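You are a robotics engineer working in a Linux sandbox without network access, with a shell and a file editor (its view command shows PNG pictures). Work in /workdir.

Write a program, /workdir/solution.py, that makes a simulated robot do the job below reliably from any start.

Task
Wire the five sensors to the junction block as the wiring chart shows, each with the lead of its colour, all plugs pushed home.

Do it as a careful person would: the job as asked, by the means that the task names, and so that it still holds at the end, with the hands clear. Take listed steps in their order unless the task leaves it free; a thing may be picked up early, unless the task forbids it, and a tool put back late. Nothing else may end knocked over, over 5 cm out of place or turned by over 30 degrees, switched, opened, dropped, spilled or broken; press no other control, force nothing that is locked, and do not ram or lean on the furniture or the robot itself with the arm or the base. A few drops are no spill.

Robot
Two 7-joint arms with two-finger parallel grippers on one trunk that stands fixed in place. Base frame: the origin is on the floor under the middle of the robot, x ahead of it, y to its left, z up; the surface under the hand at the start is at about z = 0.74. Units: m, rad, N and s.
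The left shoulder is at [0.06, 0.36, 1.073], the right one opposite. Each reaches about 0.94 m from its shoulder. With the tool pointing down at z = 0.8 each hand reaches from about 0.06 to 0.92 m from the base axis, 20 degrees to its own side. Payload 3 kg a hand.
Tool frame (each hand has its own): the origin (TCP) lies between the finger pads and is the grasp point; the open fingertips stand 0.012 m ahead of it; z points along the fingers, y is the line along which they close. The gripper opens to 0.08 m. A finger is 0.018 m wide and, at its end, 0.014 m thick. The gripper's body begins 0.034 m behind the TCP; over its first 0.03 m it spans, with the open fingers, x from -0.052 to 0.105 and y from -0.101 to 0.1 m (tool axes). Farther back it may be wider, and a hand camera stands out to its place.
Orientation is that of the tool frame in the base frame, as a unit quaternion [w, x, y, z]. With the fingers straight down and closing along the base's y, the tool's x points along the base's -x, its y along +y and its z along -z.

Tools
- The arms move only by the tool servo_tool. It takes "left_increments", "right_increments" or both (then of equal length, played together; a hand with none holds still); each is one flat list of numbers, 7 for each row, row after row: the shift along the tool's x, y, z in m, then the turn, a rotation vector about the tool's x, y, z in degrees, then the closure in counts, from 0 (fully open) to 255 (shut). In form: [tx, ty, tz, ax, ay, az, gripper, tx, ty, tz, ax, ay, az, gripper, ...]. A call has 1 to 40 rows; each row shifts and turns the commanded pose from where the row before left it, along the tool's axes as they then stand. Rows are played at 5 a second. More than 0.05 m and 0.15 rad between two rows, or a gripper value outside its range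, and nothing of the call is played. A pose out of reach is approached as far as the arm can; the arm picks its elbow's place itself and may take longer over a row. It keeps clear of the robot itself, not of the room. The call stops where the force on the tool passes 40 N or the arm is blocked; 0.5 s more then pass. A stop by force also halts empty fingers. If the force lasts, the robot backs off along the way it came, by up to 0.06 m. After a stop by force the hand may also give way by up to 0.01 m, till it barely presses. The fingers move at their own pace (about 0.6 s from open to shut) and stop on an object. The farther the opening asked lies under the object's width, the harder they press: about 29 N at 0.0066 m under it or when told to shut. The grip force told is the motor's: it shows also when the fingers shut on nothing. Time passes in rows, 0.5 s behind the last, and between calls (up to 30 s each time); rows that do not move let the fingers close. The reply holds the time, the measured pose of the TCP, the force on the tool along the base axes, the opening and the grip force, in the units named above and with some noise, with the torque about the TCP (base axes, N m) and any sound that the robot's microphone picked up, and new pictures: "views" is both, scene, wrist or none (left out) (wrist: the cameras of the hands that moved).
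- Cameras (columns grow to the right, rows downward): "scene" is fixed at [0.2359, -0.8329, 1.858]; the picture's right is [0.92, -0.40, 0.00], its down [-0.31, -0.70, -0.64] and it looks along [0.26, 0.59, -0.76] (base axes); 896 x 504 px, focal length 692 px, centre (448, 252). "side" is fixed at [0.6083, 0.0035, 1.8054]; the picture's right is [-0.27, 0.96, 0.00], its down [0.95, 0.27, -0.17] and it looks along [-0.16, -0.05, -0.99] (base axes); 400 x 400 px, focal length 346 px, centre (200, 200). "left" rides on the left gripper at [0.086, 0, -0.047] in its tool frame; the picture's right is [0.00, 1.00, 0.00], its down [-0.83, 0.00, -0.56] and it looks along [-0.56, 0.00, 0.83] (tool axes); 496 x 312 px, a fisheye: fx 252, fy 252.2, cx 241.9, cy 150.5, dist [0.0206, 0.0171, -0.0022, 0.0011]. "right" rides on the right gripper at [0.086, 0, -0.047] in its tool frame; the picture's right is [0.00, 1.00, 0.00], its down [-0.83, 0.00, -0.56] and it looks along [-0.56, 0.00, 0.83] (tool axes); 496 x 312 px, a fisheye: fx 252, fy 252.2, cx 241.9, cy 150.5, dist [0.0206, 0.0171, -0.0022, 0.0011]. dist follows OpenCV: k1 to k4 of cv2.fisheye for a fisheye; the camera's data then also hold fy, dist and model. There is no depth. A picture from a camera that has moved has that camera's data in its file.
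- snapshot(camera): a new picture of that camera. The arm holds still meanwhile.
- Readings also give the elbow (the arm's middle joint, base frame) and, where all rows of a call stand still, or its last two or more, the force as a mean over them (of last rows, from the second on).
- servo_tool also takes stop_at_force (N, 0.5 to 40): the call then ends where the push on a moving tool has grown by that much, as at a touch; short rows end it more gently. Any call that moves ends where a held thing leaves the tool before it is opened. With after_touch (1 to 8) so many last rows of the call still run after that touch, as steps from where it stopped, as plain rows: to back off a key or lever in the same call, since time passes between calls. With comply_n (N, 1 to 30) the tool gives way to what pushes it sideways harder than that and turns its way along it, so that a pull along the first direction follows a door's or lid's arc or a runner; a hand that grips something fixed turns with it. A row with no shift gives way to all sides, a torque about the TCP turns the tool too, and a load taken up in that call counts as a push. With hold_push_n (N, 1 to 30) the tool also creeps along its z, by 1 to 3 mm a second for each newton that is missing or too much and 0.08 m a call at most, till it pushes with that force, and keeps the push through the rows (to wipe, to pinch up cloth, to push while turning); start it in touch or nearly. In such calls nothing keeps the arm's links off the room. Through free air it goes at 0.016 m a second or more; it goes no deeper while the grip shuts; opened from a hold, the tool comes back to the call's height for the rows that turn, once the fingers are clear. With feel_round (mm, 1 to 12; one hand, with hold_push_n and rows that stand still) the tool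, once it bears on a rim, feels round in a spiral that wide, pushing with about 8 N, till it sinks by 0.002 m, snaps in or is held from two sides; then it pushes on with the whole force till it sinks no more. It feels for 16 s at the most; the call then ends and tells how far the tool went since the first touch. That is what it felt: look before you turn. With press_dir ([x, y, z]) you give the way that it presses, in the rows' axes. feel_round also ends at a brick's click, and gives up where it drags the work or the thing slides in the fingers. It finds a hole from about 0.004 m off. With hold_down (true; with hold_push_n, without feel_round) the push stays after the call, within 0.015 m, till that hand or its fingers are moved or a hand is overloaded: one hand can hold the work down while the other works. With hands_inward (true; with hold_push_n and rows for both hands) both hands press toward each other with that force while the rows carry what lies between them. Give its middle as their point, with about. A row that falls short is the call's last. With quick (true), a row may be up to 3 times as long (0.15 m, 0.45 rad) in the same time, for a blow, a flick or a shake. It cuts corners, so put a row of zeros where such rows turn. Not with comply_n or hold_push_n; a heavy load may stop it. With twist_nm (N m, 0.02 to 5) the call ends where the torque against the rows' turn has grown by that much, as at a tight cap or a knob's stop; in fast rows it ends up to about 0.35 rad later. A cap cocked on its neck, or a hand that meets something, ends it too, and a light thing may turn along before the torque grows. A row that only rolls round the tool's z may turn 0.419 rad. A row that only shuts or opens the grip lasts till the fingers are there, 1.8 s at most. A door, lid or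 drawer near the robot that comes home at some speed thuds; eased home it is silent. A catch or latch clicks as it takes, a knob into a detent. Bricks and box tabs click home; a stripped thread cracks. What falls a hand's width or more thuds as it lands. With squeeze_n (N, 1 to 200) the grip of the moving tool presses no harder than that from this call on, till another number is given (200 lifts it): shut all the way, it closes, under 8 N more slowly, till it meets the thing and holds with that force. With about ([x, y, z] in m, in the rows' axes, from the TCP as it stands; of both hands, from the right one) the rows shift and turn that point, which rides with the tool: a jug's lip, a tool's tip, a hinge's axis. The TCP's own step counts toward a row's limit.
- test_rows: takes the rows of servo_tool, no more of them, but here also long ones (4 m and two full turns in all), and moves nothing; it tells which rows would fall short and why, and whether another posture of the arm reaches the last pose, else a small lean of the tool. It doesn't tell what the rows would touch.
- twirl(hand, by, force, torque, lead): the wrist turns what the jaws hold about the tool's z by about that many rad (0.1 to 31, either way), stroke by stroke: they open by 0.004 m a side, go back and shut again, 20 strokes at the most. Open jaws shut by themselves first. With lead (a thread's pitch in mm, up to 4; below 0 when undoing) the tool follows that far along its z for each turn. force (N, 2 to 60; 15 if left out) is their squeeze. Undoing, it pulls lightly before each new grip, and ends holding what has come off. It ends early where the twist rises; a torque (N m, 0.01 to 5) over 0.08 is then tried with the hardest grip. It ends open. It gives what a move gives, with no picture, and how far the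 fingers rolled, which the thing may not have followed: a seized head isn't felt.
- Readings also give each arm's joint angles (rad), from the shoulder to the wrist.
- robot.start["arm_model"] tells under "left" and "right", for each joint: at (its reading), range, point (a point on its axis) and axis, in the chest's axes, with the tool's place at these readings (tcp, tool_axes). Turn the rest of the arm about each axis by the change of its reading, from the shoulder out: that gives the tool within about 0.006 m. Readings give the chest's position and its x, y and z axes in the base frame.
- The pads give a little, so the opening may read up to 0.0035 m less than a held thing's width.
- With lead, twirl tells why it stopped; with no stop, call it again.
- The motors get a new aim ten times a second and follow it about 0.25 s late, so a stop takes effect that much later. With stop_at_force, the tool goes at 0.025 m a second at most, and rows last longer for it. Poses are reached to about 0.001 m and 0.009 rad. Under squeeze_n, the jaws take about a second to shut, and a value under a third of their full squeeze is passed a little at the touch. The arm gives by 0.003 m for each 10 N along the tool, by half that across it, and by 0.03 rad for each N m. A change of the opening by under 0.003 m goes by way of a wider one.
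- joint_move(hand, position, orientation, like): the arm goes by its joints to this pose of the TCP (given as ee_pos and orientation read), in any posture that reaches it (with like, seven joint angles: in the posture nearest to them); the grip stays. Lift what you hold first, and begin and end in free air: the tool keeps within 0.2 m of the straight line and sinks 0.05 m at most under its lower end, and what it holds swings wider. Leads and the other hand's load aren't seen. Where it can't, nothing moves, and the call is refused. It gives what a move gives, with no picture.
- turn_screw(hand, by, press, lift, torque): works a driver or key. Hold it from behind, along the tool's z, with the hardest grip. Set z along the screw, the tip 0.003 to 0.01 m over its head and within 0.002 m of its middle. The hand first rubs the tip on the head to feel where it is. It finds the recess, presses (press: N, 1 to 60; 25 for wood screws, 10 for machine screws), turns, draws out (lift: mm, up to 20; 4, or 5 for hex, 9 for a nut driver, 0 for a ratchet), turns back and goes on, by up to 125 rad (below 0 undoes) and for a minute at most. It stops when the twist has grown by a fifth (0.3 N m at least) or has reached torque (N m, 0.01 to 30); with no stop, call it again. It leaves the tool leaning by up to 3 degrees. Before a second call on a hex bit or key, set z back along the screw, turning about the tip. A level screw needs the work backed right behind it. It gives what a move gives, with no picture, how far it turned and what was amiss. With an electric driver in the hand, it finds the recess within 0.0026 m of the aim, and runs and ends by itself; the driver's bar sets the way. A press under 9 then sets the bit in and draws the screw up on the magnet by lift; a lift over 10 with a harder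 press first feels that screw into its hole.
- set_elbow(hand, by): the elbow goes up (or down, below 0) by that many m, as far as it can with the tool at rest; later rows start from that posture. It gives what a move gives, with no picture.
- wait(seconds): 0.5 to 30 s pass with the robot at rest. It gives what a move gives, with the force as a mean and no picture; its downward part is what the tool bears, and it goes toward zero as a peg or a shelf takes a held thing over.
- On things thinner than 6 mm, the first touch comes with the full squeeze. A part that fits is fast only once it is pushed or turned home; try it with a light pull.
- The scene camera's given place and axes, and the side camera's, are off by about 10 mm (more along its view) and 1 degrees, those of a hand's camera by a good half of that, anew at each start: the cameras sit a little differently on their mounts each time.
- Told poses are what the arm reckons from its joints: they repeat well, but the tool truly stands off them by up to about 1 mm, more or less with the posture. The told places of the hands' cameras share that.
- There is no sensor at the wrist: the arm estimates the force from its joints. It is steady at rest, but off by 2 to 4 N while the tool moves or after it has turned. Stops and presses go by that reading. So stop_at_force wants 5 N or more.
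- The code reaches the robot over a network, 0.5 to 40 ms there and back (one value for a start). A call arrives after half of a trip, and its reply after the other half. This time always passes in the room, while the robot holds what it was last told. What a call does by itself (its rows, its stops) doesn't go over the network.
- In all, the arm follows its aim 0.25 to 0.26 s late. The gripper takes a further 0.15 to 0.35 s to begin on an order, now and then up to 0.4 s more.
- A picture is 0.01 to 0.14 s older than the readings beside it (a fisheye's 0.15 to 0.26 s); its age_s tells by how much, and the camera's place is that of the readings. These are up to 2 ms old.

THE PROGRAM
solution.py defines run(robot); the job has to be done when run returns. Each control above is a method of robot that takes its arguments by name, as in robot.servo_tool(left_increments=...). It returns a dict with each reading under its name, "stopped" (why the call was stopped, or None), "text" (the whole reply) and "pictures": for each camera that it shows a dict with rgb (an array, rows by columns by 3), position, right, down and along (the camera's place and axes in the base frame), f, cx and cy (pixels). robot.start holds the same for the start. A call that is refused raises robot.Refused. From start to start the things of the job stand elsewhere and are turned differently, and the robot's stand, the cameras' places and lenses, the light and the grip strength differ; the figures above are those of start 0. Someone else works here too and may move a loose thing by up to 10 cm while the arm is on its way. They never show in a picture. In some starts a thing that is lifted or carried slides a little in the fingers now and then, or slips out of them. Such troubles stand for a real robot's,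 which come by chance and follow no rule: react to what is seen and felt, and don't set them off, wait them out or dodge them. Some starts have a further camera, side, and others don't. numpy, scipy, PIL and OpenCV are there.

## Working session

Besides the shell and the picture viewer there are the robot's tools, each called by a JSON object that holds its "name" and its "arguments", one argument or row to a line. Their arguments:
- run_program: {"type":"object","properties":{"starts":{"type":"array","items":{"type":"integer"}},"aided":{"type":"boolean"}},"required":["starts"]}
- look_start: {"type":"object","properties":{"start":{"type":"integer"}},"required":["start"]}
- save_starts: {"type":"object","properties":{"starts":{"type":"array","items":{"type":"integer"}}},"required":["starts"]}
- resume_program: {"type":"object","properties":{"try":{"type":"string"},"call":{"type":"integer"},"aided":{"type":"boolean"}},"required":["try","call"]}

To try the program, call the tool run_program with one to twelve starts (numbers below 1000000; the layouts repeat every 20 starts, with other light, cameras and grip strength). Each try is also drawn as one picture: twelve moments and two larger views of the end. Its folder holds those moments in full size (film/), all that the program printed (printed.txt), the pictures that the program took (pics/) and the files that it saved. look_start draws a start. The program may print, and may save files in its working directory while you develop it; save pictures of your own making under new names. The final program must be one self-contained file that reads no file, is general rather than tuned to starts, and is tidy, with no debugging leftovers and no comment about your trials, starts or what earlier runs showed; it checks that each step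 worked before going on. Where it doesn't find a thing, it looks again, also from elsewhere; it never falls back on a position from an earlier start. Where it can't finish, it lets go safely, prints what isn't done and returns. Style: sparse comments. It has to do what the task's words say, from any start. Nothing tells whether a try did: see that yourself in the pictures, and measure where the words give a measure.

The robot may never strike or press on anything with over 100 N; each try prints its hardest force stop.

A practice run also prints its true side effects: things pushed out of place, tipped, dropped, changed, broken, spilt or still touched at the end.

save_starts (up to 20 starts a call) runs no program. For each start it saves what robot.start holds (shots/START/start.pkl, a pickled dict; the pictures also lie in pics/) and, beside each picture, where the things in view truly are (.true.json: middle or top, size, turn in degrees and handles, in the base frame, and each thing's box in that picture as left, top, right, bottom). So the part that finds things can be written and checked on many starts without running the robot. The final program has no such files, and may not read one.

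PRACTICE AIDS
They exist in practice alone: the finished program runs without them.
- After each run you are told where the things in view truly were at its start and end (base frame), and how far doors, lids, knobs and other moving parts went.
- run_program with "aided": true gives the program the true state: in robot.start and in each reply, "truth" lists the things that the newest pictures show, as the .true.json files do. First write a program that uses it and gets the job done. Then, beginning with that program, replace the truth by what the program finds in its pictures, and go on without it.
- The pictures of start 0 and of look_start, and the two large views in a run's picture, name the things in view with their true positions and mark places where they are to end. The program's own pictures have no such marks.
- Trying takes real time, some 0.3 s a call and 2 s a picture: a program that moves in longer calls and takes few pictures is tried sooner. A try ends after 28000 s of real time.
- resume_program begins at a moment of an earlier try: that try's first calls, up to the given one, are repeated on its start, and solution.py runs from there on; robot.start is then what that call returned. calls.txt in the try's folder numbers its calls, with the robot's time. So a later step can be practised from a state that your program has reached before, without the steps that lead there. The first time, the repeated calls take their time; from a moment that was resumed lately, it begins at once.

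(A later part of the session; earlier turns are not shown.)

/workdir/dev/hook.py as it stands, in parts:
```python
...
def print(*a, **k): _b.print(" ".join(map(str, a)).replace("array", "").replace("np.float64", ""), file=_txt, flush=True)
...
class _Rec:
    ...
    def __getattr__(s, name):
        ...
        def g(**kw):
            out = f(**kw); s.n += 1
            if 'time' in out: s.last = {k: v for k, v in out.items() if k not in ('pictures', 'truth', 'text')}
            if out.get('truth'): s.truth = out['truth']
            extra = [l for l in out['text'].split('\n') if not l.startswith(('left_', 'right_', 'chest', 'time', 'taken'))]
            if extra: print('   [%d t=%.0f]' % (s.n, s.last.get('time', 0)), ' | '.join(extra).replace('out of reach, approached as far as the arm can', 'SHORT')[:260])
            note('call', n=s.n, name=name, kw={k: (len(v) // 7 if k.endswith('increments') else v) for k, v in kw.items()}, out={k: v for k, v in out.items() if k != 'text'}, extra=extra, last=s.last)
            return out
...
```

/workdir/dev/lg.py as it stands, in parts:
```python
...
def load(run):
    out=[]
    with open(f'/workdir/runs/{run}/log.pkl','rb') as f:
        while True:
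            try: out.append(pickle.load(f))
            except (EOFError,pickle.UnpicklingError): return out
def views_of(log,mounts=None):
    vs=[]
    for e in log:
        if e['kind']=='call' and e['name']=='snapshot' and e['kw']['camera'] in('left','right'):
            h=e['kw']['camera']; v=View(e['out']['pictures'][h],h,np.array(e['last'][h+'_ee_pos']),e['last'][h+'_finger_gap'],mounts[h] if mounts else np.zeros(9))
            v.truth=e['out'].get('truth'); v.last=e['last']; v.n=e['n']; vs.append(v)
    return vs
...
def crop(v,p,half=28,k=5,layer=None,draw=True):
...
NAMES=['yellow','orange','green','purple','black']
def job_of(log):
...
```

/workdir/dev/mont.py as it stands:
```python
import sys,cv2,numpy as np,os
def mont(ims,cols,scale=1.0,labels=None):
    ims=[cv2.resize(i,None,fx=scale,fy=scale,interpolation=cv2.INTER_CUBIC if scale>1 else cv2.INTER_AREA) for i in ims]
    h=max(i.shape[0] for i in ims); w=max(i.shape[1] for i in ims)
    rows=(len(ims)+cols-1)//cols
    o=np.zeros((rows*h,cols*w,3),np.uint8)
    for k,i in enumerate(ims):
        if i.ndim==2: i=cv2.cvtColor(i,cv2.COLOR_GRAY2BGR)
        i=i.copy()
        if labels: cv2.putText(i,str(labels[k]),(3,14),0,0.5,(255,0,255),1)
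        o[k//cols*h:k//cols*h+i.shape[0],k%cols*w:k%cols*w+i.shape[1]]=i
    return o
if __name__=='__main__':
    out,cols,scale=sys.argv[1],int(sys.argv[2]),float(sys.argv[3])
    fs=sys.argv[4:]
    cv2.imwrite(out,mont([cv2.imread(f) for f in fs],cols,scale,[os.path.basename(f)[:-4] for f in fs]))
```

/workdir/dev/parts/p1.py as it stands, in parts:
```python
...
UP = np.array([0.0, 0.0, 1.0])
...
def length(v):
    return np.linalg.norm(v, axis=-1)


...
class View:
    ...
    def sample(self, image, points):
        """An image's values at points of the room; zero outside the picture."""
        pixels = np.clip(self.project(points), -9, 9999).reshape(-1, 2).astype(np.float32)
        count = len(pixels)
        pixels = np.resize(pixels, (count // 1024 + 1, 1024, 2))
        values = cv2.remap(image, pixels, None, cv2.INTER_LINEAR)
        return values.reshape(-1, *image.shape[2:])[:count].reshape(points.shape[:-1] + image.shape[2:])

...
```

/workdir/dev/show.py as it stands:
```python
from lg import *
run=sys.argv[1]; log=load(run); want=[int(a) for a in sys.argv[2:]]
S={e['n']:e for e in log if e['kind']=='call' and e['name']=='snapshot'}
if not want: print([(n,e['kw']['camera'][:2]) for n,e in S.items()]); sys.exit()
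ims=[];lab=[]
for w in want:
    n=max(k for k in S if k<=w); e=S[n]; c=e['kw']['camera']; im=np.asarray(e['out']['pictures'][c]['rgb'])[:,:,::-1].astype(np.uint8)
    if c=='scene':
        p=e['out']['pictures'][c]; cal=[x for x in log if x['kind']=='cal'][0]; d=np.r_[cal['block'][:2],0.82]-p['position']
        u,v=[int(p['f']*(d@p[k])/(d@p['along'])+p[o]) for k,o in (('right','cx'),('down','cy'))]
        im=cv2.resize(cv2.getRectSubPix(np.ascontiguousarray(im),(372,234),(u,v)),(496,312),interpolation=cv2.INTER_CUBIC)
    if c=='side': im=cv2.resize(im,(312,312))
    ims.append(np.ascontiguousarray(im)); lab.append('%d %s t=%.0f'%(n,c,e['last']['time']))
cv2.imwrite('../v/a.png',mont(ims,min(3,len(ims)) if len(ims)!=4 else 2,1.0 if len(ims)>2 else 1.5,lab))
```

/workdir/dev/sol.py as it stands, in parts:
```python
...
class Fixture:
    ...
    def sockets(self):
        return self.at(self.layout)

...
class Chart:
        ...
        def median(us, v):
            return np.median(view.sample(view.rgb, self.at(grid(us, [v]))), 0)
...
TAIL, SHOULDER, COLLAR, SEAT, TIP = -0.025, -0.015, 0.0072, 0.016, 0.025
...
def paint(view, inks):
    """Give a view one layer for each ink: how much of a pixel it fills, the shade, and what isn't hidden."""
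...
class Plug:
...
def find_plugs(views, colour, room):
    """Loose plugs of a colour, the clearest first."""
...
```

```bash
cd /workdir; cat > dev/o.sh <<'E'
grep -v -e closed -e order -e 'stopped in row' -e survey /workdir/runs/$1/out.txt | sed -e 's/  */ /g; s/\[ /[/g; s/(\[/[/g; s/\])/]/g; s/\. / /g; s/\.\]/]/g; s/ t=[0-9]*//; s/\(grasps [^|]*|\).*/\1/; s/False/F/g; s/True/T/g; s/, / /g; s/ None//' | cut -c1-${2:-150}
E
sh dev/o.sh 012_start1 250 | grep -v recheck
```

```text
 [1] left joints allow a turn about the tool's z of: [3.84 -3.84]
 [3] right joints allow a turn about the tool's z of: [1.571 -4.538]
 [5] right joints allow a turn about the tool's z of: [1.571 -4.363]
 [7] right joints allow a turn about the tool's z of: [1.745 -4.538]
 [9] right joints allow a turn about the tool's z of: [1.92 -4.538]
 [11] right joints allow a turn about the tool's z of: [3.665 -2.967]
 [13] right joints allow a turn about the tool's z of: [1.222 -4.887]
 [15] right joints allow a turn about the tool's z of: [0.175 -5.934]
 [17] right joints allow a turn about the tool's z of: [1.047 -5.411]
 [19] right joints allow a turn about the tool's z of: [1.396 -4.189]
 [21] right joints allow a turn about the tool's z of: [1.396 -5.236]
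 [23] right joints allow a turn about the tool's z of: [3.84 -3.84]
 [24] left joints allow a turn about the tool's z of: [4.538 -1.571]
 [26] left joints allow a turn about the tool's z of: [4.538 -1.396]
 [28] left joints allow a turn about the tool's z of: [3.142 -2.967]
 [30] left joints allow a turn about the tool's z of: [5.061 -1.047]
 [32] left joints allow a turn about the tool's z of: [5.934 0.0]
 [34] left joints allow a turn about the tool's z of: [5.411 -0.873]
 [36] left joints allow a turn about the tool's z of: [4.363 -1.222]
 [38] left joints allow a turn about the tool's z of: [5.236 -1.222]
 [40] left joints allow a turn about the tool's z of: [5.76 -0.873]
 [42] left joints allow a turn about the tool's z of: [4.189 -1.396]
 [44] left joints allow a turn about the tool's z of: [5.411 -1.396]
45 == plugs black [F F] ('0.45' [-51. 222. 7] 'dip 0' [-0.1 -0.4 -0.1]) ('0.40' [-119. 214. 7] 'dip -1' [-0.4 -0.9 -0.5])
45 grasps left ready cost 5.7 along -11 gap 21 ang [273 0 42] |
 [46] left joints allow a turn about the tool's z of: [4.189 -1.571]
 [48] left joints allow a turn about the tool's z of: [4.014 -1.571]
 [49] left joints allow a turn about the tool's z of: [4.014 -1.571]
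 [50] left joints allow a turn about the tool's z of: [4.014 -1.571]
 [51] left joints allow a turn about the tool's z of: [4.189 -1.571]
 [52] left joints allow a turn about the tool's z of: [4.538 -2.618]
 [53] right joints allow a turn about the tool's z of: [2.443 -4.363]
 [54] left joints allow a turn about the tool's z of: [4.538 -2.618]
 [57] left joints allow a turn about the tool's z of: [5.411 -2.094]
59 held 0.37 along -10.7 under 8.9 tilt 40.6 [0.6 -0.5 0.3] 12.7
 [60] right joints allow a turn about the tool's z of: [3.84 -3.84]
60 insertion [170 -49 0] 0.0
 [61] left joints allow a turn about the tool's z of: [5.76 -2.094]
 [62] left joints allow a turn about the tool's z of: [5.76 -2.094]
62 hover [-0.2 -0.3 -1 ] [1]
64 pushed [-0.2 0.2 -1.7] [0.5 -0.3 1.4]
 [65] left joints allow a turn about the tool's z of: [5.934 -2.094]
 [66] left joints allow a turn about the tool's z of: [5.934 -2.094]
 [67] left joints allow a turn about the tool's z of: [5.76 -2.094]
 [68] left joints allow a turn about the tool's z of: [5.061 -1.047]
 [70] left joints allow a turn about the tool's z of: [4.363 -1.571]
 [72] left joints allow a turn about the tool's z of: [4.363 -1.396]
73 == plugs black [T F] ('0.39' [-56. 151. 14] 'dip 26' [-0.1 0.1 -1.1])
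73 grasps right CABLE 0.04 cost 13.5 along -2 gap 18 ang [324 -180 -20] |
 [74] left joints allow a turn about the tool's z of: [3.84 -2.793]
 [76] right joints allow a turn about the tool's z of: [4.363 -2.094]
 [77] right joints allow a turn about the tool's z of: [4.538 -2.094]
 [78] right joints allow a turn about the tool's z of: [4.538 -2.094]
 [79] right joints allow a turn about the tool's z of: [4.538 -2.094]
the right hand has lost its hold
79 SETBACK black [25 -72 47] [-57 169 12] hands ([-27. 128. 37] (0.0)) ([-275. 691. 339] (80.0))
 [81] right joints allow a turn about the tool's z of: [4.538 -2.094]
 [82] right joints allow a turn about the tool's z of: [4.363 -2.094]
 [83] right joints allow a turn about the tool's z of: [3.84 -3.665]
 [84] left joints allow a turn about the tool's z of: [5.76 -0.524]
 [86] left joints allow a turn about the tool's z of: [5.76 -1.222]
 [88] left joints allow a turn about the tool's z of: [5.411 -1.222]
89 == plugs black [T F] ('0.39' [-73. 149. 9] 'dip 12' [0.4 0.5 -0.9])
89 grasps right ready cost 7.9 along -0 gap 30 ang [156 15 19] |
 [90] left joints allow a turn about the tool's z of: [3.84 -3.84]
 [92] right joints allow a turn about the tool's z of: [1.222 -5.236]
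 [94] right joints allow a turn about the tool's z of: [1.396 -5.236]
 [95] right joints allow a turn about the tool's z of: [1.396 -5.236]
 [96] right joints allow a turn about the tool's z of: [1.396 -5.236]
 [97] right joints allow a turn about the tool's z of: [1.222 -5.236]
 [98] right joints allow a turn about the tool's z of: [2.443 -4.363]
 [99] left joints allow a turn about the tool's z of: [4.363 -2.094]
 [100] right joints allow a turn about the tool's z of: [2.443 -4.363]
 [103] right joints allow a turn about the tool's z of: [1.571 -4.014]
105 held 0.30 along 1.0 under 8.0 tilt 32.0 [0.8 -0.5 0.1] 13.1
 [106] left joints allow a turn about the tool's z of: [3.84 -3.84]
106 insertion [245 -58 0] 0.0
 [107] right joints allow a turn about the tool's z of: [4.363 -2.793]
 [108] right joints allow a turn about the tool's z of: [4.363 -2.793]
108 hover [-0.5 -0.5 -0.4] [1]
110 pushed [-0.1 -0.5 -0.8] [-0.7 0.4 1.9]
 [111] right joints allow a turn about the tool's z of: [4.363 -2.793]
 [112] right joints allow a turn about the tool's z of: [4.363 -2.793]
 [113] right joints allow a turn about the tool's z of: [4.189 -2.793]
 [114] right joints allow a turn about the tool's z of: [0.698 -5.76]
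 [116] right joints allow a turn about the tool's z of: [1.571 -4.014]
 [118] right joints allow a turn about the tool's z of: [1.396 -5.236]
119 == plugs purple [F F] ('0.45' [-24. -195. 6] 'dip 0' [-0.6 0  -0.8]) ('0.44' [-68. -220. 6] 'dip 0' [-0.7 0.2 -1.6])
119 grasps right ready cost 1.2 along -11 gap 30 ang [127 0 47] |
 [120] right joints allow a turn about the tool's z of: [1.571 -5.061]
 [122] right joints allow a turn about the tool's z of: [1.571 -5.061]
 [123] right joints allow a turn about the tool's z of: [1.571 -5.061]
 [124] right joints allow a turn about the tool's z of: [1.571 -5.061]
 [125] right joints allow a turn about the tool's z of: [1.571 -5.061]
 [126] right joints allow a turn about the tool's z of: [2.793 -4.363]
 [127] left joints allow a turn about the tool's z of: [4.363 -2.269]
 [128] right joints allow a turn about the tool's z of: [2.793 -4.363]
 [131] right joints allow a turn about the tool's z of: [2.269 -5.236]
133 held 0.34 along -12.0 under 6.9 tilt 47.8 [0.8 -0.1 0 ] 12.7
 [134] left joints allow a turn about the tool's z of: [3.84 -3.84]
134 insertion [180 -42 0] 0.0
 [135] right joints allow a turn about the tool's z of: [2.443 -5.76]
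 [136] right joints allow a turn about the tool's z of: [2.443 -5.934]
136 hover [-1 -0.4 -1.1] [1]
138 pushed [-0.7 -0.4 -1.5] [-0.8 0.2 -0.9]
 [139] right joints allow a turn about the tool's z of: [2.793 -6.283]
 [140] right joints allow a turn about the tool's z of: [2.793 -6.283]
 [141] right joints allow a turn about the tool's z of: [2.269 -5.585]
 [142] right joints allow a turn about the tool's z of: [1.047 -5.061]
 [144] right joints allow a turn about the tool's z of: [1.745 -4.014]
 [146] right joints allow a turn about the tool's z of: [1.745 -4.189]
 [148] right joints allow a turn about the tool's z of: [1.222 -4.887]
 [150] right joints allow a turn about the tool's z of: [1.396 -5.76]
 [152] right joints allow a turn about the tool's z of: [1.571 -4.189]
 [154] right joints allow a turn about the tool's z of: [1.396 -4.712]
 [156] right joints allow a turn about the tool's z of: [1.745 -4.189]
 [158] right joints allow a turn about the tool's z of: [1.222 -5.236]
 [160] right hand SHORT: row 11 (row 11: joint 1 at its end (1 is at the shoulder); short by 0.023 m and 0.035 rad) | right joints allow a turn about the tool's z of: [0.0 -5.585]
 [161] right joints allow a turn about the tool's z of: [2.793 -3.84]
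 [163] right joints allow a turn about the tool's z of: [0.524 -5.585]
 [165] right joints allow a turn about the tool's z of: [0.873 -5.76]
 [167] right joints allow a turn about the tool's z of: [1.047 -5.411]
 [169] right joints allow a turn about the tool's z of: [0.524 -5.585]
 [171] right joints allow a turn about the tool's z of: [1.396 -4.014]
 [173] right joints allow a turn about the tool's z of: [1.222 -5.76]
174 == plugs purple [T F] ('0.43' [-116. -101. 6] 'dip 0' [0.1 0.1 -0.6])
174 grasps left ready cost 6.0 along -7 gap 30 ang [151 -15 29] |
 [175] right joints allow a turn about the tool's z of: [3.84 -3.84]
 [176] left joints allow a turn about the tool's z of: [4.363 -1.745]
 [178] left joints allow a turn about the tool's z of: [4.363 -1.745]
 [179] left joints allow a turn about the tool's z of: [4.363 -1.745]
 [180] left joints allow a turn about the tool's z of: [4.363 -1.745]
 [181] left joints allow a turn about the tool's z of: [4.363 -1.745]
 [182] left joints allow a turn about the tool's z of: [4.712 -2.094]
 [183] right joints allow a turn about the tool's z of: [2.269 -4.363]
 [184] left joints allow a turn about the tool's z of: [4.712 -2.094]
 [187] left joints allow a turn about the tool's z of: [5.411 -1.222]
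189 held 0.33 along -5.7 under 13.8 tilt 28.6 [0.8 -0 -0.2] 12.3
 [190] right joints allow a turn about the tool's z of: [3.84 -3.84]
190 insertion [120 -61 0] 1.4
 [191] left joints allow a turn about the tool's z of: [3.491 -4.189]
 [192] left joints allow a turn about the tool's z of: [3.491 -4.189]
192 hover [-0.4 -0.1 -1.4] [1]
194 pushed [0.2 0.4 -2.2] [-2.5 0.3 3.1]
 [195] left joints allow a turn about the tool's z of: [3.491 -4.189]
 [196] left joints allow a turn about the tool's z of: [3.491 -4.189]
 [197] left joints allow a turn about the tool's z of: [3.84 -4.538]
 [198] left joints allow a turn about the tool's z of: [5.061 -0.873]
 [200] left joints allow a turn about the tool's z of: [5.411 -1.222]
 [202] left joints allow a turn about the tool's z of: [5.411 -0.873]
203 == plugs green [F F] ('0.41' [165. 258. 6] 'dip 0' [0.2 0.5 -0.8]) ('0.40' [118. 268. 6] 'dip 0' [0.2 0.1 -0.8])
203 grasps left ready cost 0.7 along -7 gap 30 ang [258 0 47] |
 [204] left joints allow a turn about the tool's z of: [5.236 -1.047]
 [206] left joints allow a turn about the tool's z of: [5.236 -1.047]
 [207] left joints allow a turn about the tool's z of: [5.061 -1.047]
 [208] left joints allow a turn about the tool's z of: [5.061 -1.047]
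 [209] left joints allow a turn about the tool's z of: [5.236 -1.047]
 [210] left joints allow a turn about the tool's z of: [4.538 -2.618]
 [211] right joints allow a turn about the tool's z of: [2.269 -4.363]
 [212] left joints allow a turn about the tool's z of: [4.538 -2.618]
 [215] left joints allow a turn about the tool's z of: [5.411 -1.92]
217 held 0.26 along -6.6 under 7.6 tilt 49.2 [0.4 -0.1 -0.2] 12.9
 [218] right joints allow a turn about the tool's z of: [3.84 -3.84]
218 insertion [170 -41 0] 0.0
 [219] left joints allow a turn about the tool's z of: [5.585 -2.269]
 [220] left joints allow a turn about the tool's z of: [5.76 -2.269]
220 hover [-0.3 0.2 -0.4] [3]
222 pushed [0.2 0.2 -0.8] [1.4 0.5 -2.4]
 [223] left joints allow a turn about the tool's z of: [5.76 -2.443]
 [224] left joints allow a turn about the tool's z of: [5.76 -2.443]
 [225] left joints allow a turn about the tool's z of: [5.585 -2.269]
 [226] left joints allow a turn about the tool's z of: [5.585 -0.698]
 [228] left joints allow a turn about the tool's z of: [5.585 -1.396]
 [230] left joints allow a turn about the tool's z of: [5.061 -1.222]
 [232] left joints allow a turn about the tool's z of: [5.585 -0.698]
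 [234] left joints allow a turn about the tool's z of: [4.538 -1.047]
 [236] left joints allow a turn about the tool's z of: [5.76 -1.222]
237 == plugs green [T F] ('0.39' [-29. 118. 16] 'dip 38' [0.4 -0.3 0.1])
237 grasps right CABLE 0.09 cost 17.7 along -3 gap 18 ang [149 0 0] |
 [238] left joints allow a turn about the tool's z of: [3.84 -3.84]
 [240] right joints allow a turn about the tool's z of: [1.396 -5.236]
 [241] right joints allow a turn about the tool's z of: [1.396 -5.236]
 [242] right joints allow a turn about the tool's z of: [1.396 -5.236]
 [243] right joints allow a turn about the tool's z of: [1.396 -5.236]
 [244] right joints allow a turn about the tool's z of: [1.396 -5.236]
244 aside [-25 -204 15] [270 0 0] 1.9 level 0.22
 [245] right joints allow a turn about the tool's z of: [3.316 -2.967]
 [246] right joints allow a turn about the tool's z of: [4.189 -2.967]
 [247] right joints allow a turn about the tool's z of: [4.189 -2.967]
 [248] right joints allow a turn about the tool's z of: [4.189 -2.967]
 [249] right joints allow a turn about the tool's z of: [4.189 -2.967]
 [250] right joints allow a turn about the tool's z of: [0.873 -5.411]
 [252] right joints allow a turn about the tool's z of: [1.571 -5.236]
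 [254] right joints allow a turn about the tool's z of: [1.396 -5.061]
255 == plugs green [T F] ('0.39' [-57. -232. 7] 'dip 5' [-0.8 -0.5 -1.7])
255 grasps right ready cost 1.6 along -8 gap 30 ang [219 0 43] |
 [256] right joints allow a turn about the tool's z of: [2.269 -3.84]
 [258] right joints allow a turn about the tool's z of: [3.142 -3.84]
 [259] right joints allow a turn about the tool's z of: [3.142 -3.84]
 [260] right joints allow a turn about the tool's z of: [3.142 -3.84]
 [261] right joints allow a turn about the tool's z of: [2.269 -3.84]
 [262] right joints allow a turn about the tool's z of: [2.618 -4.538]
 [263] left joints allow a turn about the tool's z of: [4.538 -2.094]
 [264] right joints allow a turn about the tool's z of: [2.618 -4.538]
 [267] right joints allow a turn about the tool's z of: [1.396 -5.236]
269 held 0.33 along -10.6 under 7.6 tilt 42.5 [0.2 -0.3 0 ] 12.7
 [270] left joints allow a turn about the tool's z of: [3.84 -3.84]
270 insertion [185 -48 0] 1.5
 [271] right joints allow a turn about the tool's z of: [0.175 -5.585]
 [272] right joints allow a turn about the tool's z of: [0.175 -5.585]
272 hover [-0.5 -0.6 -0.7] [1]
274 pushed [-0.2 -0.4 -1.4] [0.1 1 1.1]
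 [275] right joints allow a turn about the tool's z of: [0.175 -5.76]
 [276] right joints allow a turn about the tool's z of: [0.175 -5.76]
 [277] right joints allow a turn about the tool's z of: [0.175 -5.585]
 [278] right joints allow a turn about the tool's z of: [3.84 -3.84]
 [280] left joints allow a turn about the tool's z of: [5.934 -0.524]
 [282] left joints allow a turn about the tool's z of: [5.934 -1.222]
 [284] left joints allow a turn about the tool's z of: [5.411 -1.222]
285 == plugs orange [F F] ('0.41' [-73. 118. 6] 'dip 0' [0.1 -0  -0.8]) ('0.40' [-119. 143. 6] 'dip 0' [-0.5 0.1 -0.8])
285 grasps left ready cost 0.5 along -7 gap 30 ang [248 0 47] |
< truncated lines 222-256 >
...a turn about the tool's z of: [5.236 -1.396]
 [331] left joints allow a turn about the tool's z of: [5.76 -1.047]
332 == plugs orange [T F] ('0.36' [51. 116. 17] 'dip 42' [-0.5 -0.4 0.3])
332 grasps right CABLE 0.11 cost 18.0 along 0 gap 18 ang [144 -180 30] |
 [333] left joints allow a turn about the tool's z of: [3.665 -3.84]
 [334] right joints allow a turn about the tool's z of: [1.047 -5.236]
 [335] right joints allow a turn about the tool's z of: [1.222 -5.061]
 [336] right joints allow a turn about the tool's z of: [1.222 -5.061]
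 [337] right joints allow a turn about the tool's z of: [1.222 -5.061]
 [338] right joints allow a turn about the tool's z of: [1.047 -5.236] | heard: pop
338 aside [-6 249 15] [280 0 0] 1.5 level 0.15
 [339] right joints allow a turn about the tool's z of: [2.967 -2.967]
 [340] right joints allow a turn about the tool's z of: [2.967 -2.967]
 [341] right joints allow a turn about the tool's z of: [2.967 -2.967]
 [342] right joints allow a turn about the tool's z of: [2.967 -2.967]
 [343] right joints allow a turn about the tool's z of: [2.967 -2.967]
 [344] right joints allow a turn about the tool's z of: [3.84 -3.84]
 [345] left joints allow a turn about the tool's z of: [5.585 -0.698]
 [347] left joints allow a turn about the tool's z of: [5.411 -1.396]
 [349] left joints allow a turn about the tool's z of: [5.236 -1.222]
 [351] left joints allow a turn about the tool's z of: [5.934 -0.349]
 [353] left joints allow a turn about the tool's z of: [5.585 -1.222]
 [355] left joints allow a turn about the tool's z of: [5.236 -1.222]
356 == plugs orange [T F] ('0.40' [-61. 265. 6] 'dip 0' [-0  -0.3 -0.8])
356 grasps left ready cost 6.1 along -3 gap 21 ang [145 0 29] |
 [357] left joints allow a turn about the tool's z of: [4.014 -2.094]
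 [359] left joints allow a turn about the tool's z of: [4.014 -2.967]
 [360] left joints allow a turn about the tool's z of: [4.014 -2.967]
 [361] left joints allow a turn about the tool's z of: [4.014 -2.967]
 [362] left joints allow a turn about the tool's z of: [4.014 -2.094]
 [363] left joints allow a turn about the tool's z of: [4.538 -2.269]
 [364] right joints allow a turn about the tool's z of: [2.094 -4.363]
 [365] left joints allow a turn about the tool's z of: [4.538 -2.269]
 [368] left joints allow a turn about the tool's z of: [5.236 -1.222]
370 held 0.29 along -4.5 under 8.5 tilt 27.9 [0.6 0.4 0.5] 12.9
 [371] right joints allow a turn about the tool's z of: [3.84 -3.84]
371 insertion [120 -62 0] 1.3
 [372] left joints allow a turn about the tool's z of: [3.316 -4.363]
 [373] left joints allow a turn about the tool's z of: [3.316 -4.538]
373 hover [-0.1 -0.3 -0.4] [0]
375 pushed [0.5 -0.2 -0.9] [0.2 0.3 -0.6]
 [376] left joints allow a turn about the tool's z of: [3.316 -4.538]
 [377] left joints allow a turn about the tool's z of: [3.316 -4.538]
 [378] left joints allow a turn about the tool's z of: [3.491 -4.363]
 [379] left joints allow a turn about the tool's z of: [3.84 -2.269]
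 [381] right joints allow a turn about the tool's z of: [0.873 -5.061]
 [383] right joints allow a turn about the tool's z of: [1.047 -5.411]
 [385] right joints allow a turn about the tool's z of: [0.873 -5.061]
 [387] right joints allow a turn about the tool's z of: [0.698 -5.411]
 [389] right joints allow a turn about the tool's z of: [1.396 -5.411]
 [391] right joints allow a turn about the tool's z of: [1.222 -5.236]
 [393] right joints allow a turn about the tool's z of: [0.349 -5.585]
 [395] right joints allow a turn about the tool's z of: [1.222 -5.411]
 [397] right joints allow a turn about the tool's z of: [1.047 -5.411]
398 == plugs yellow [F F] ('0.34' [94. -141. 14] 'dip 36' [0.1 0.7 -2 ])
398 grasps right CABLE 0.20 cost 9.3 along 1 gap 18 ang [69 -180 30] |
 [399] right joints allow a turn about the tool's z of: [0.175 -6.109]
 [400] right joints allow a turn about the tool's z of: [0.175 -6.109]
 [401] right joints allow a turn about the tool's z of: [0.349 -6.109]
 [402] right joints allow a turn about the tool's z of: [0.349 -6.109]
 [403] right joints allow a turn about the tool's z of: [0.175 -6.109]
403 aside [-0 -430 15] [180 0 0] 2.3 level 0.24
 [404] right joints allow a turn about the tool's z of: [2.094 -3.665]
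 [405] right joints allow a turn about the tool's z of: [2.967 -4.189]
 [407] right joints allow a turn about the tool's z of: [2.967 -4.189]
 [408] right joints allow a turn about the tool's z of: [2.967 -4.014]
 [409] right joints allow a turn about the tool's z of: [0.873 -5.411]
 [411] right joints allow a turn about the tool's z of: [1.571 -4.189]
 [413] right joints allow a turn about the tool's z of: [1.396 -5.236]
 [415] right joints allow a turn about the tool's z of: [0.873 -5.061]
 [417] right joints allow a turn about the tool's z of: [1.571 -5.061]
 [419] right joints allow a turn about the tool's z of: [1.222 -5.061]
420 == plugs yellow [F F] ('0.38' [147. -304. 6] 'dip 0' [-0.5 0.1 -0.8]) ('0.38' [125. -282. 6] 'dip 0' [0  -0.3 -0.8])
420 grasps right CABLE 0.23 cost 11.5 along -0 gap 18 ang [58 -180 -20] |
 [421] right joints allow a turn about the tool's z of: [0.524 -6.283]
 [422] right joints allow a turn about the tool's z of: [0.524 -6.283]
 [423] right joints allow a turn about the tool's z of: [0.524 -6.283]
 [424] right joints allow a turn about the tool's z of: [0.524 -6.283]
 [425] right joints allow a turn about the tool's z of: [0.524 -6.283]
425 aside [-0 -430 15] [180 0 0] 0.7 level 0.27
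 [426] right joints allow a turn about the tool's z of: [2.793 -3.491]
 [427] right joints allow a turn about the tool's z of: [2.967 -4.014]
 [428] right joints allow a turn about the tool's z of: [2.967 -4.189]
 [429] right joints allow a turn about the tool's z of: [2.967 -4.189]
 [430] right joints allow a turn about the tool's z of: [2.967 -4.014]
 [431] right joints allow a turn about the tool's z of: [1.396 -4.887]
 [433] right joints allow a turn about the tool's z of: [1.745 -4.014]
 [435] right joints allow a turn about the tool's z of: [1.745 -4.189]
 [437] right joints allow a turn about the tool's z of: [1.222 -4.887]
 [439] right joints allow a turn about the tool's z of: [1.396 -5.236]
 [441] right joints allow a turn about the tool's z of: [1.571 -4.363]
 [443] right joints allow a turn about the tool's z of: [0.698 -5.061]
 [445] right joints allow a turn about the tool's z of: [1.396 -4.538]
 [447] right joints allow a turn about the tool's z of: [1.222 -4.538]
 [449] right joints allow a turn about the tool's z of: [2.793 -3.84]
 [451] left joints allow a turn about the tool's z of: [5.585 -0.698]
 [453] left joints allow a turn about the tool's z of: [4.363 -1.222]
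 [455] left joints allow a turn about the tool's z of: [5.236 -1.222]
456 == plugs yellow [F F]
456 grasps right CABLE 0.20 cost 8.3 along -1 gap 18 ang [148 0 0] |
 [457] left joints allow a turn about the tool's z of: [3.84 -3.84]
 [458] right joints allow a turn about the tool's z of: [2.269 -4.712]
 [459] right joints allow a turn about the tool's z of: [2.269 -4.712]
 [460] right joints allow a turn about the tool's z of: [2.269 -4.712]
 [461] right joints allow a turn about the tool's z of: [2.269 -4.712]
 [462] right joints allow a turn about the tool's z of: [2.269 -4.712]
462 aside [-0 -430 15] [180 0 0] 0.4 level 0.24
 [463] right joints allow a turn about the tool's z of: [2.094 -3.665]
 [464] right joints allow a turn about the tool's z of: [2.967 -4.189]
 [465] right joints allow a turn about the tool's z of: [2.967 -4.189]
 [466] right joints allow a turn about the tool's z of: [2.967 -4.189]
 [467] right joints allow a turn about the tool's z of: [2.967 -4.014]
 [468] right joints allow a turn about the tool's z of: [0.873 -5.411]
 [470] right joints allow a turn about the tool's z of: [1.571 -4.189]
 [472] right joints allow a turn about the tool's z of: [1.396 -5.236]
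 [474] right joints allow a turn about the tool's z of: [0.873 -5.411]
 [476] right joints allow a turn about the tool's z of: [1.396 -4.189]
 [478] right joints allow a turn about the tool's z of: [1.396 -5.236]
 [480] right joints allow a turn about the tool's z of: [1.047 -5.411]
 [482] right joints allow a turn about the tool's z of: [1.745 -3.84]
 [484] right joints allow a turn about the tool's z of: [1.571 -5.236]
485 == plugs yellow [F F] ('0.30' [-105. -258. 6] 'dip 0' [0.2 -0.1 -0.8])
485 grasps right CABLE 0.21 cost 8.7 along 1 gap 18 ang [296 0 0] |
 [486] right joints allow a turn about the tool's z of: [4.887 -2.094]
 [487] right joints allow a turn about the tool's z of: [4.887 -2.094]
 [488] right joints allow a turn about the tool's z of: [4.887 -2.094]
 [489] right joints allow a turn about the tool's z of: [4.887 -2.094]
 [490] right joints allow a turn about the tool's z of: [4.887 -2.094]
490 aside [-0 -430 15] [180 0 0] 0.7 level 0.24
 [491] right joints allow a turn about the tool's z of: [2.094 -3.665]
 [492] right joints allow a turn about the tool's z of: [2.967 -4.189]
 [493] right joints allow a turn about the tool's z of: [2.967 -4.189]
 [494] right joints allow a turn about the tool's z of: [2.967 -4.189]
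 [495] right joints allow a turn about the tool's z of: [2.967 -4.014]
 [496] right joints allow a turn about the tool's z of: [0.873 -5.411]
 [498] right joints allow a turn about the tool's z of: [1.571 -4.189]
 [500] right joints allow a turn about the tool's z of: [1.396 -5.236]
501 == plugs yellow [F F] ('0.35' [-23. -239. 6] 'dip 0' [0.5 -0.1 -0.8])
501 grasps right CABLE 0.20 cost 8.2 along -0 gap 18 ang [270 0 0] |
 [502] right joints allow a turn about the tool's z of: [4.363 -2.618]
 [503] right joints allow a turn about the tool's z of: [4.363 -2.618]
 [504] right joints allow a turn about the tool's z of: [4.363 -2.618]
 [505] right joints allow a turn about the tool's z of: [4.363 -2.618]
 [506] right joints allow a turn about the tool's z of: [4.363 -2.618]
506 aside [80 -430 15] [180 0 0] 1.3 level 0.24
 [507] right joints allow a turn about the tool's z of: [2.094 -4.189]
 [508] right joints allow a turn about the tool's z of: [2.793 -4.014]
 [509] right joints allow a turn about the tool's z of: [2.793 -4.014]
 [510] right joints allow a turn about the tool's z of: [2.793 -4.014]
 [511] right joints allow a turn about the tool's z of: [2.793 -4.014]
 [512] right joints allow a turn about the tool's z of: [0.873 -5.236]
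 [514] right joints allow a turn about the tool's z of: [1.396 -5.236]
 [516] right joints allow a turn about the tool's z of: [1.222 -4.887]
517 == plugs yellow [F F] ('0.39' [190. -371. 6] 'dip 0' [-0.5 -0.6 -0.8]) ('0.36' [38. -245. 6] 'dip 0' [-0.3 -0.3 -0.8])
517 grasps right ready cost 0.0 along -7 gap 30 ang [70 0 47] |
 [518] right joints allow a turn about the tool's z of: [1.396 -5.934]
 [520] right joints allow a turn about the tool's z of: [1.396 -5.76]
 [521] right joints allow a turn about the tool's z of: [1.396 -5.76]
 [522] right joints allow a turn about the tool's z of: [1.396 -5.76]
 [523] right joints allow a turn about the tool's z of: [1.222 -5.934]
 [524] right joints allow a turn about the tool's z of: [2.793 -4.363]
 [525] left joints allow a turn about the tool's z of: [4.363 -2.269]
 [526] right joints allow a turn about the tool's z of: [2.793 -4.363]
 [529] right joints allow a turn about the tool's z of: [2.094 -5.236]
531 held 0.30 along -6.2 under 8.1 tilt 47.8 [0.9 -0.8 0.4] 12.7
 [532] left joints allow a turn about the tool's z of: [3.84 -3.84]
532 insertion [180 -42 0] 0.0
 [533] right joints allow a turn about the tool's z of: [2.094 -5.76]
 [534] right joints allow a turn about the tool's z of: [2.094 -5.934]
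534 hover [-0.6 -0.1 -0.8] [1]
536 pushed [1.1 -0.5 -1.1] [1.1 -1.4 0.9]
 [537] right joints allow a turn about the tool's z of: [2.094 -5.934]
 [538] right joints allow a turn about the tool's z of: [2.094 -5.934]
 [539] right joints allow a turn about the tool's z of: [2.094 -5.585]
 [540] right joints allow a turn about the tool's z of: [1.047 -5.061]
 [542] right joints allow a turn about the tool's z of: [1.745 -4.189]
 [544] right joints allow a turn about the tool's z of: [1.396 -4.363]
545 == plugs yellow [T F] ('0.34' [23. -187. 10] 'dip 16' [-0.2 0.2 -0.3])
545 grasps right CABLE 0.04 cost 9.7 along -1 gap 18 ang [300 0 0] |
 [546] right joints allow a turn about the tool's z of: [4.538 -2.443]
 [547] right joints allow a turn about the tool's z of: [4.538 -2.443]
 [548] right joints allow a turn about the tool's z of: [4.538 -2.443]
 [549] right joints allow a turn about the tool's z of: [4.538 -2.443]
 [550] right joints allow a turn about the tool's z of: [4.538 -2.443]
550 aside [-82 285 15] [105 0 0] 5.8 level 0.16
 [551] right joints allow a turn about the tool's z of: [0.175 -5.934]
 [552] right joints allow a turn about the tool's z of: [0.175 -6.109]
 [553] right joints allow a turn about the tool's z of: [0.175 -6.109]
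 [554] right joints allow a turn about the tool's z of: [0.175 -6.109]
 [555] right joints allow a turn about the tool's z of: [0.175 -5.934]
 [556] right joints allow a turn about the tool's z of: [3.84 -2.618]
 [557] left joints allow a turn about the tool's z of: [5.585 -0.698]
 [559] left joints allow a turn about the tool's z of: [4.014 -1.92]
 [561] left joints allow a turn about the tool's z of: [5.236 -1.396]
562 == plugs yellow [T F] ('0.38' [-77. 302. 6] 'dip 0' [-0.7 -0.4 -0.8])
562 grasps left ready cost 0.0 along -7 gap 30 ang [83 0 47] |
 [563] left joints allow a turn about the tool's z of: [3.316 -2.443]
 [565] left joints allow a turn about the tool's z of: [3.316 -2.443]
 [566] left joints allow a turn about the tool's z of: [3.316 -2.443]
 [567] left joints allow a turn about the tool's z of: [3.316 -2.443]
 [568] left joints allow a turn about the tool's z of: [3.316 -2.443]
 [569] left joints allow a turn about the tool's z of: [4.712 -2.269]
 [570] right joints allow a turn about the tool's z of: [2.443 -3.316]
 [571] left joints allow a turn about the tool's z of: [4.712 -2.269]
 [574] left joints allow a turn about the tool's z of: [5.411 -1.222]
576 held 0.29 along -7.4 under 8.6 tilt 45.1 [0.2 -0.3 1.3] 12.7
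 [577] right joints allow a turn about the tool's z of: [3.84 -2.618]
578 insertion [115 -45 0] 0.0
 [579] left joints allow a turn about the tool's z of: [3.142 -3.84]
 [580] left joints allow a turn about the tool's z of: [3.142 -3.84]
580 hover [0.1 -0.7 -0.6] [1]
582 pushed [-0.2 -0 -1.3] [1.5 -0.2 1.3]
 [583] left joints allow a turn about the tool's z of: [3.142 -3.84]
 [584] left joints allow a turn about the tool's z of: [3.142 -3.84]
 [585] left joints allow a turn about the tool's z of: [3.316 -3.84]
 [586] left joints allow a turn about the tool's z of: [3.84 -2.269]
 [588] right joints allow a turn about the tool's z of: [1.571 -4.712]
585 END [[T T] [T T] [T T] [T T] [T T]]
 [590] right joints allow a turn about the tool's z of: [3.84 -3.84]
```

```bash
cd /workdir/dev; sed -i "s/'chest', 'time', 'taken'))/'chest', 'time', 'taken', 'left joints', 'right joints'))/" hook.py; sed -i 's/^grep -v /grep -v -e "joints allow" /' o.sh; python3 show.py 012_start1 73 237 332 398 456 545; python3 - <<'E'
from lg import *
log=load('012_start1')
for e in log:
    if e['kind']=='call' and 'feel_round' in e['kw']:
        print(e['n'],{k:v for k,v in e['out'].items() if not k.startswith(('left_','right_','chest','pictures','truth','left joints','right joints')) or 'feel' in k or isinstance(v,str)})
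E
```

```text
64 {'stopped': 'stopped in row 5 (left hand): it sank and bears again, or is held from two sides; the commanded pose is now the measured one', 'time': 120.7, 'the left tool went since the first touch': [-0.0001, 0.0003, -0.0066], 'heard': 'snap', 'stopped in row 5 (left hand)': 'it sank and bears again, or is held from two sides; the commanded pose is now the measured one'}
110 {'stopped': 'stopped in row 5 (right hand): it sank and bears again, or is held from two sides; the commanded pose is now the measured one', 'time': 220.1, 'the right tool went since the first touch': [0.0013, -0.0026, -0.0091], 'heard': 'snap', 'stopped in row 5 (right hand)': 'it sank and bears again, or is held from two sides; the commanded pose is now the measured one'}
138 {'stopped': 'stopped in row 5 (right hand): it sank and bears again, or is held from two sides; the commanded pose is now the measured one', 'time': 271.1, 'the right tool went since the first touch': [-0.0006, 0.0, -0.0067], 'heard': 'snap', 'stopped in row 5 (right hand)': 'it sank and bears again, or is held from two sides; the commanded pose is now the measured one'}
194 {'stopped': 'stopped in row 5 (left hand): it sank and bears again, or is held from two sides; the commanded pose is now the measured one', 'time': 379.1, 'the left tool went since the first touch': [0.0047, 0.0042, -0.01], 'heard': 'snap', 'stopped in row 5 (left hand)': 'it sank and bears again, or is held from two sides; the commanded pose is now the measured one'}
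222 {'stopped': 'stopped in row 5 (left hand): it sank and bears again, or is held from two sides; the commanded pose is now the measured one', 'time': 431.3, 'the left tool went since the first touch': [-0.0004, 0.0001, -0.006], 'heard': 'snap', 'stopped in row 5 (left hand)': 'it sank and bears again, or is held from two sides; the commanded pose is now the measured one'}
274 {'stopped': 'stopped in row 5 (right hand): it sank and bears again, or is held from two sides; the commanded pose is now the measured one', 'time': 534.8, 'the right tool went since the first touch': [-0.0006, 0.0, -0.007], 'heard': 'snap', 'stopped in row 5 (right hand)': 'it sank and bears again, or is held from two sides; the commanded pose is now the measured one'}
304 {'stopped': 'stopped in row 5 (left hand): it sank and bears again, or is held from two sides; the commanded pose is now the measured one', 'time': 591.4, 'the left tool went since the first touch': [0.0, 0.0005, -0.0068], 'heard': 'snap', 'stopped in row 5 (left hand)': 'it sank and bears again, or is held from two sides; the commanded pose is now the measured one'}
375 {'stopped': 'stopped in row 5 (left hand): it sank and bears again, or is held from two sides; the commanded pose is now the measured one', 'time': 731.6, 'the left tool went since the first touch': [0.0003, 0.0, -0.0068], 'heard': 'snap', 'stopped in row 5 (left hand)': 'it sank and bears again, or is held from two sides; the commanded pose is now the measured one'}
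536 {'stopped': 'stopped in row 5 (right hand): it sank and bears again, or is held from two sides; the commanded pose is now the measured one', 'time': 1045.1, 'the right tool went since the first touch': [-0.0014, -0.0011, -0.0087], 'heard': 'snap', 'stopped in row 5 (right hand)': 'it sank and bears again, or is held from two sides; the commanded pose is now the measured one'}
582 {'stopped': 'stopped in row 5 (left hand): it sank and bears again, or is held from two sides; the commanded pose is now the measured one', 'time': 1147.2, 'the left tool went since the first touch': [-0.0001, 0.0002, -0.006], 'heard': 'snap', 'stopped in row 5 (left hand)': 'it sank and bears again, or is held from two sides; the commanded pose is now the measured one'}
```

View /workdir/v/a.png

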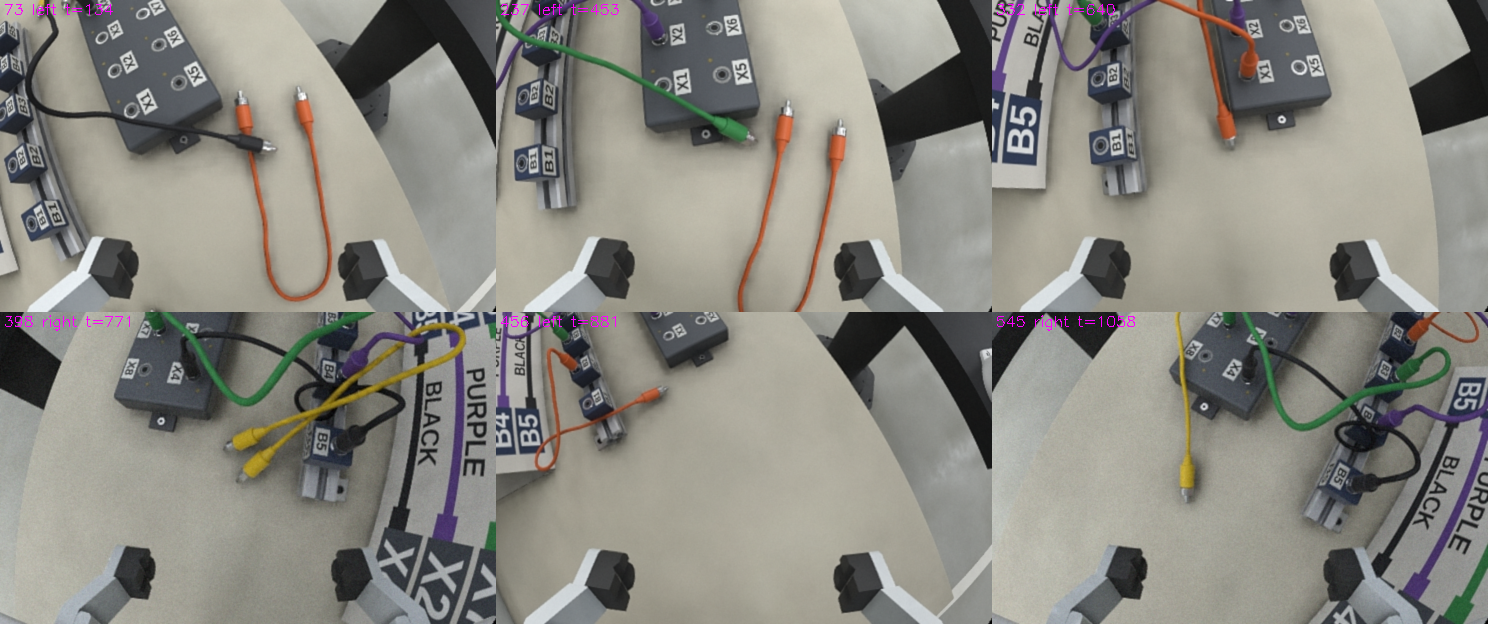

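```bash
cd /workdir/dev; cat >> lg.py <<'E'
def scans_of(log,j):
    vs=[v for v in views_of(log,j.mounts) if v.last[v.hand+'_finger_gap']>0.07 and v.n>39]
    out=[];i=0
    while i+2<len(vs):
        a=vs[i:i+3]
        if len({v.hand for v in a})==1 and a[2].n-a[0].n==4: out.append([paint(v,j.inks) for v in a]); i+=3
        else: i+=1
    return out
def truths(views,colour):
    T=[x['centre'] for v in views for x in (v.truth or []) if x['name']==NAMES[colour]+' plug']
    U=[]
    for t in T:
        if all(length(np.subtract(t,u))>0.004 for u in U): U.append(t)
    return np.reshape(U,(-1,3))
E
cat > t3.py <<'E'
from lg import *
import time
for run in sys.argv[1:]:
    log=load(run); j=job_of(log); S=scans_of(log,j); socks=np.r_[j.block.sockets(),j.rail.sockets()]+SEAT*UP
    t0=time.time(); bad=[];lab=[]
    for c in range(5):
        tr=[];fa=[]
        for vs in S:
            T=truths(vs,c); P=find_plugs(vs,c,j.room)
            for t in T:
                if length(socks-t).min()<0.005 or min(v.sample(v.clear,t[None])[0] for v in vs)<0.9 or length(vs[2].position-t)>0.32: continue
                m=[p.score for p in P if length(p.centre-t)<0.004]; tr.append(max(m,default=0))
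                if tr[-1]<0.32: bad.append(np.vstack([crop(vs[2],Plug(t,UP),32,3,l,False) for l in (None,c)])); lab.append('%d %.2f'%(vs[2].n,tr[-1]))
            fa+=[p.score for p in P if not len(T) or length(T-p.centre).min()>0.004]
        print(run,NAMES[c],len(tr),'med %.2f'%np.median(tr),'low',np.sort(tr)[:6].round(2),'false',np.sort(fa)[::-1][:4].round(2))
    print(time.time()-t0,len(S))
    if bad: cv2.imwrite('../v/a.png',mont(bad[:8],8,1,lab[:8]))
E
python3 t3.py 011_start0 012_start1
```

```text
011_start0 yellow 25 med 0.42 low [0.   0.   0.15 0.33 0.4  0.41] false [0.36 0.24 0.2  0.2 ]
011_start0 orange 9 med 0.47 low [0.4  0.45 0.46 0.47 0.47 0.47] false [0.32 0.31 0.27 0.27]
011_start0 green 12 med 0.45 low [0.4  0.41 0.42 0.43 0.44 0.45] false [0.31 0.3  0.26 0.26]
011_start0 purple 6 med 0.47 low [0.44 0.45 0.47 0.47 0.48 0.48] false [0.42 0.4  0.39 0.38]
011_start0 black 3 med 0.42 low [0.   0.42 0.57] false [0.48 0.45 0.43 0.41]
82.49472522735596 22
012_start1 yellow 23 med 0.34 low [0. 0. 0. 0. 0. 0.] false [0.36 0.32 0.3  0.29]
012_start1 orange 18 med 0.40 low [0.35 0.36 0.37 0.38 0.39 0.39] false [0.37 0.33 0.31 0.31]
012_start1 green 5 med 0.39 low [0.38 0.39 0.39 0.4  0.41] false [0.4  0.4  0.39 0.38]
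012_start1 purple 7 med 0.29 low [0.   0.   0.   0.29 0.43 0.44] false [0.44 0.36 0.36 0.35]
012_start1 black 4 med 0.40 low [0.39 0.39 0.4  0.45] false [0.36 0.33 0.32 0.32]
116.41453409194946 35
```

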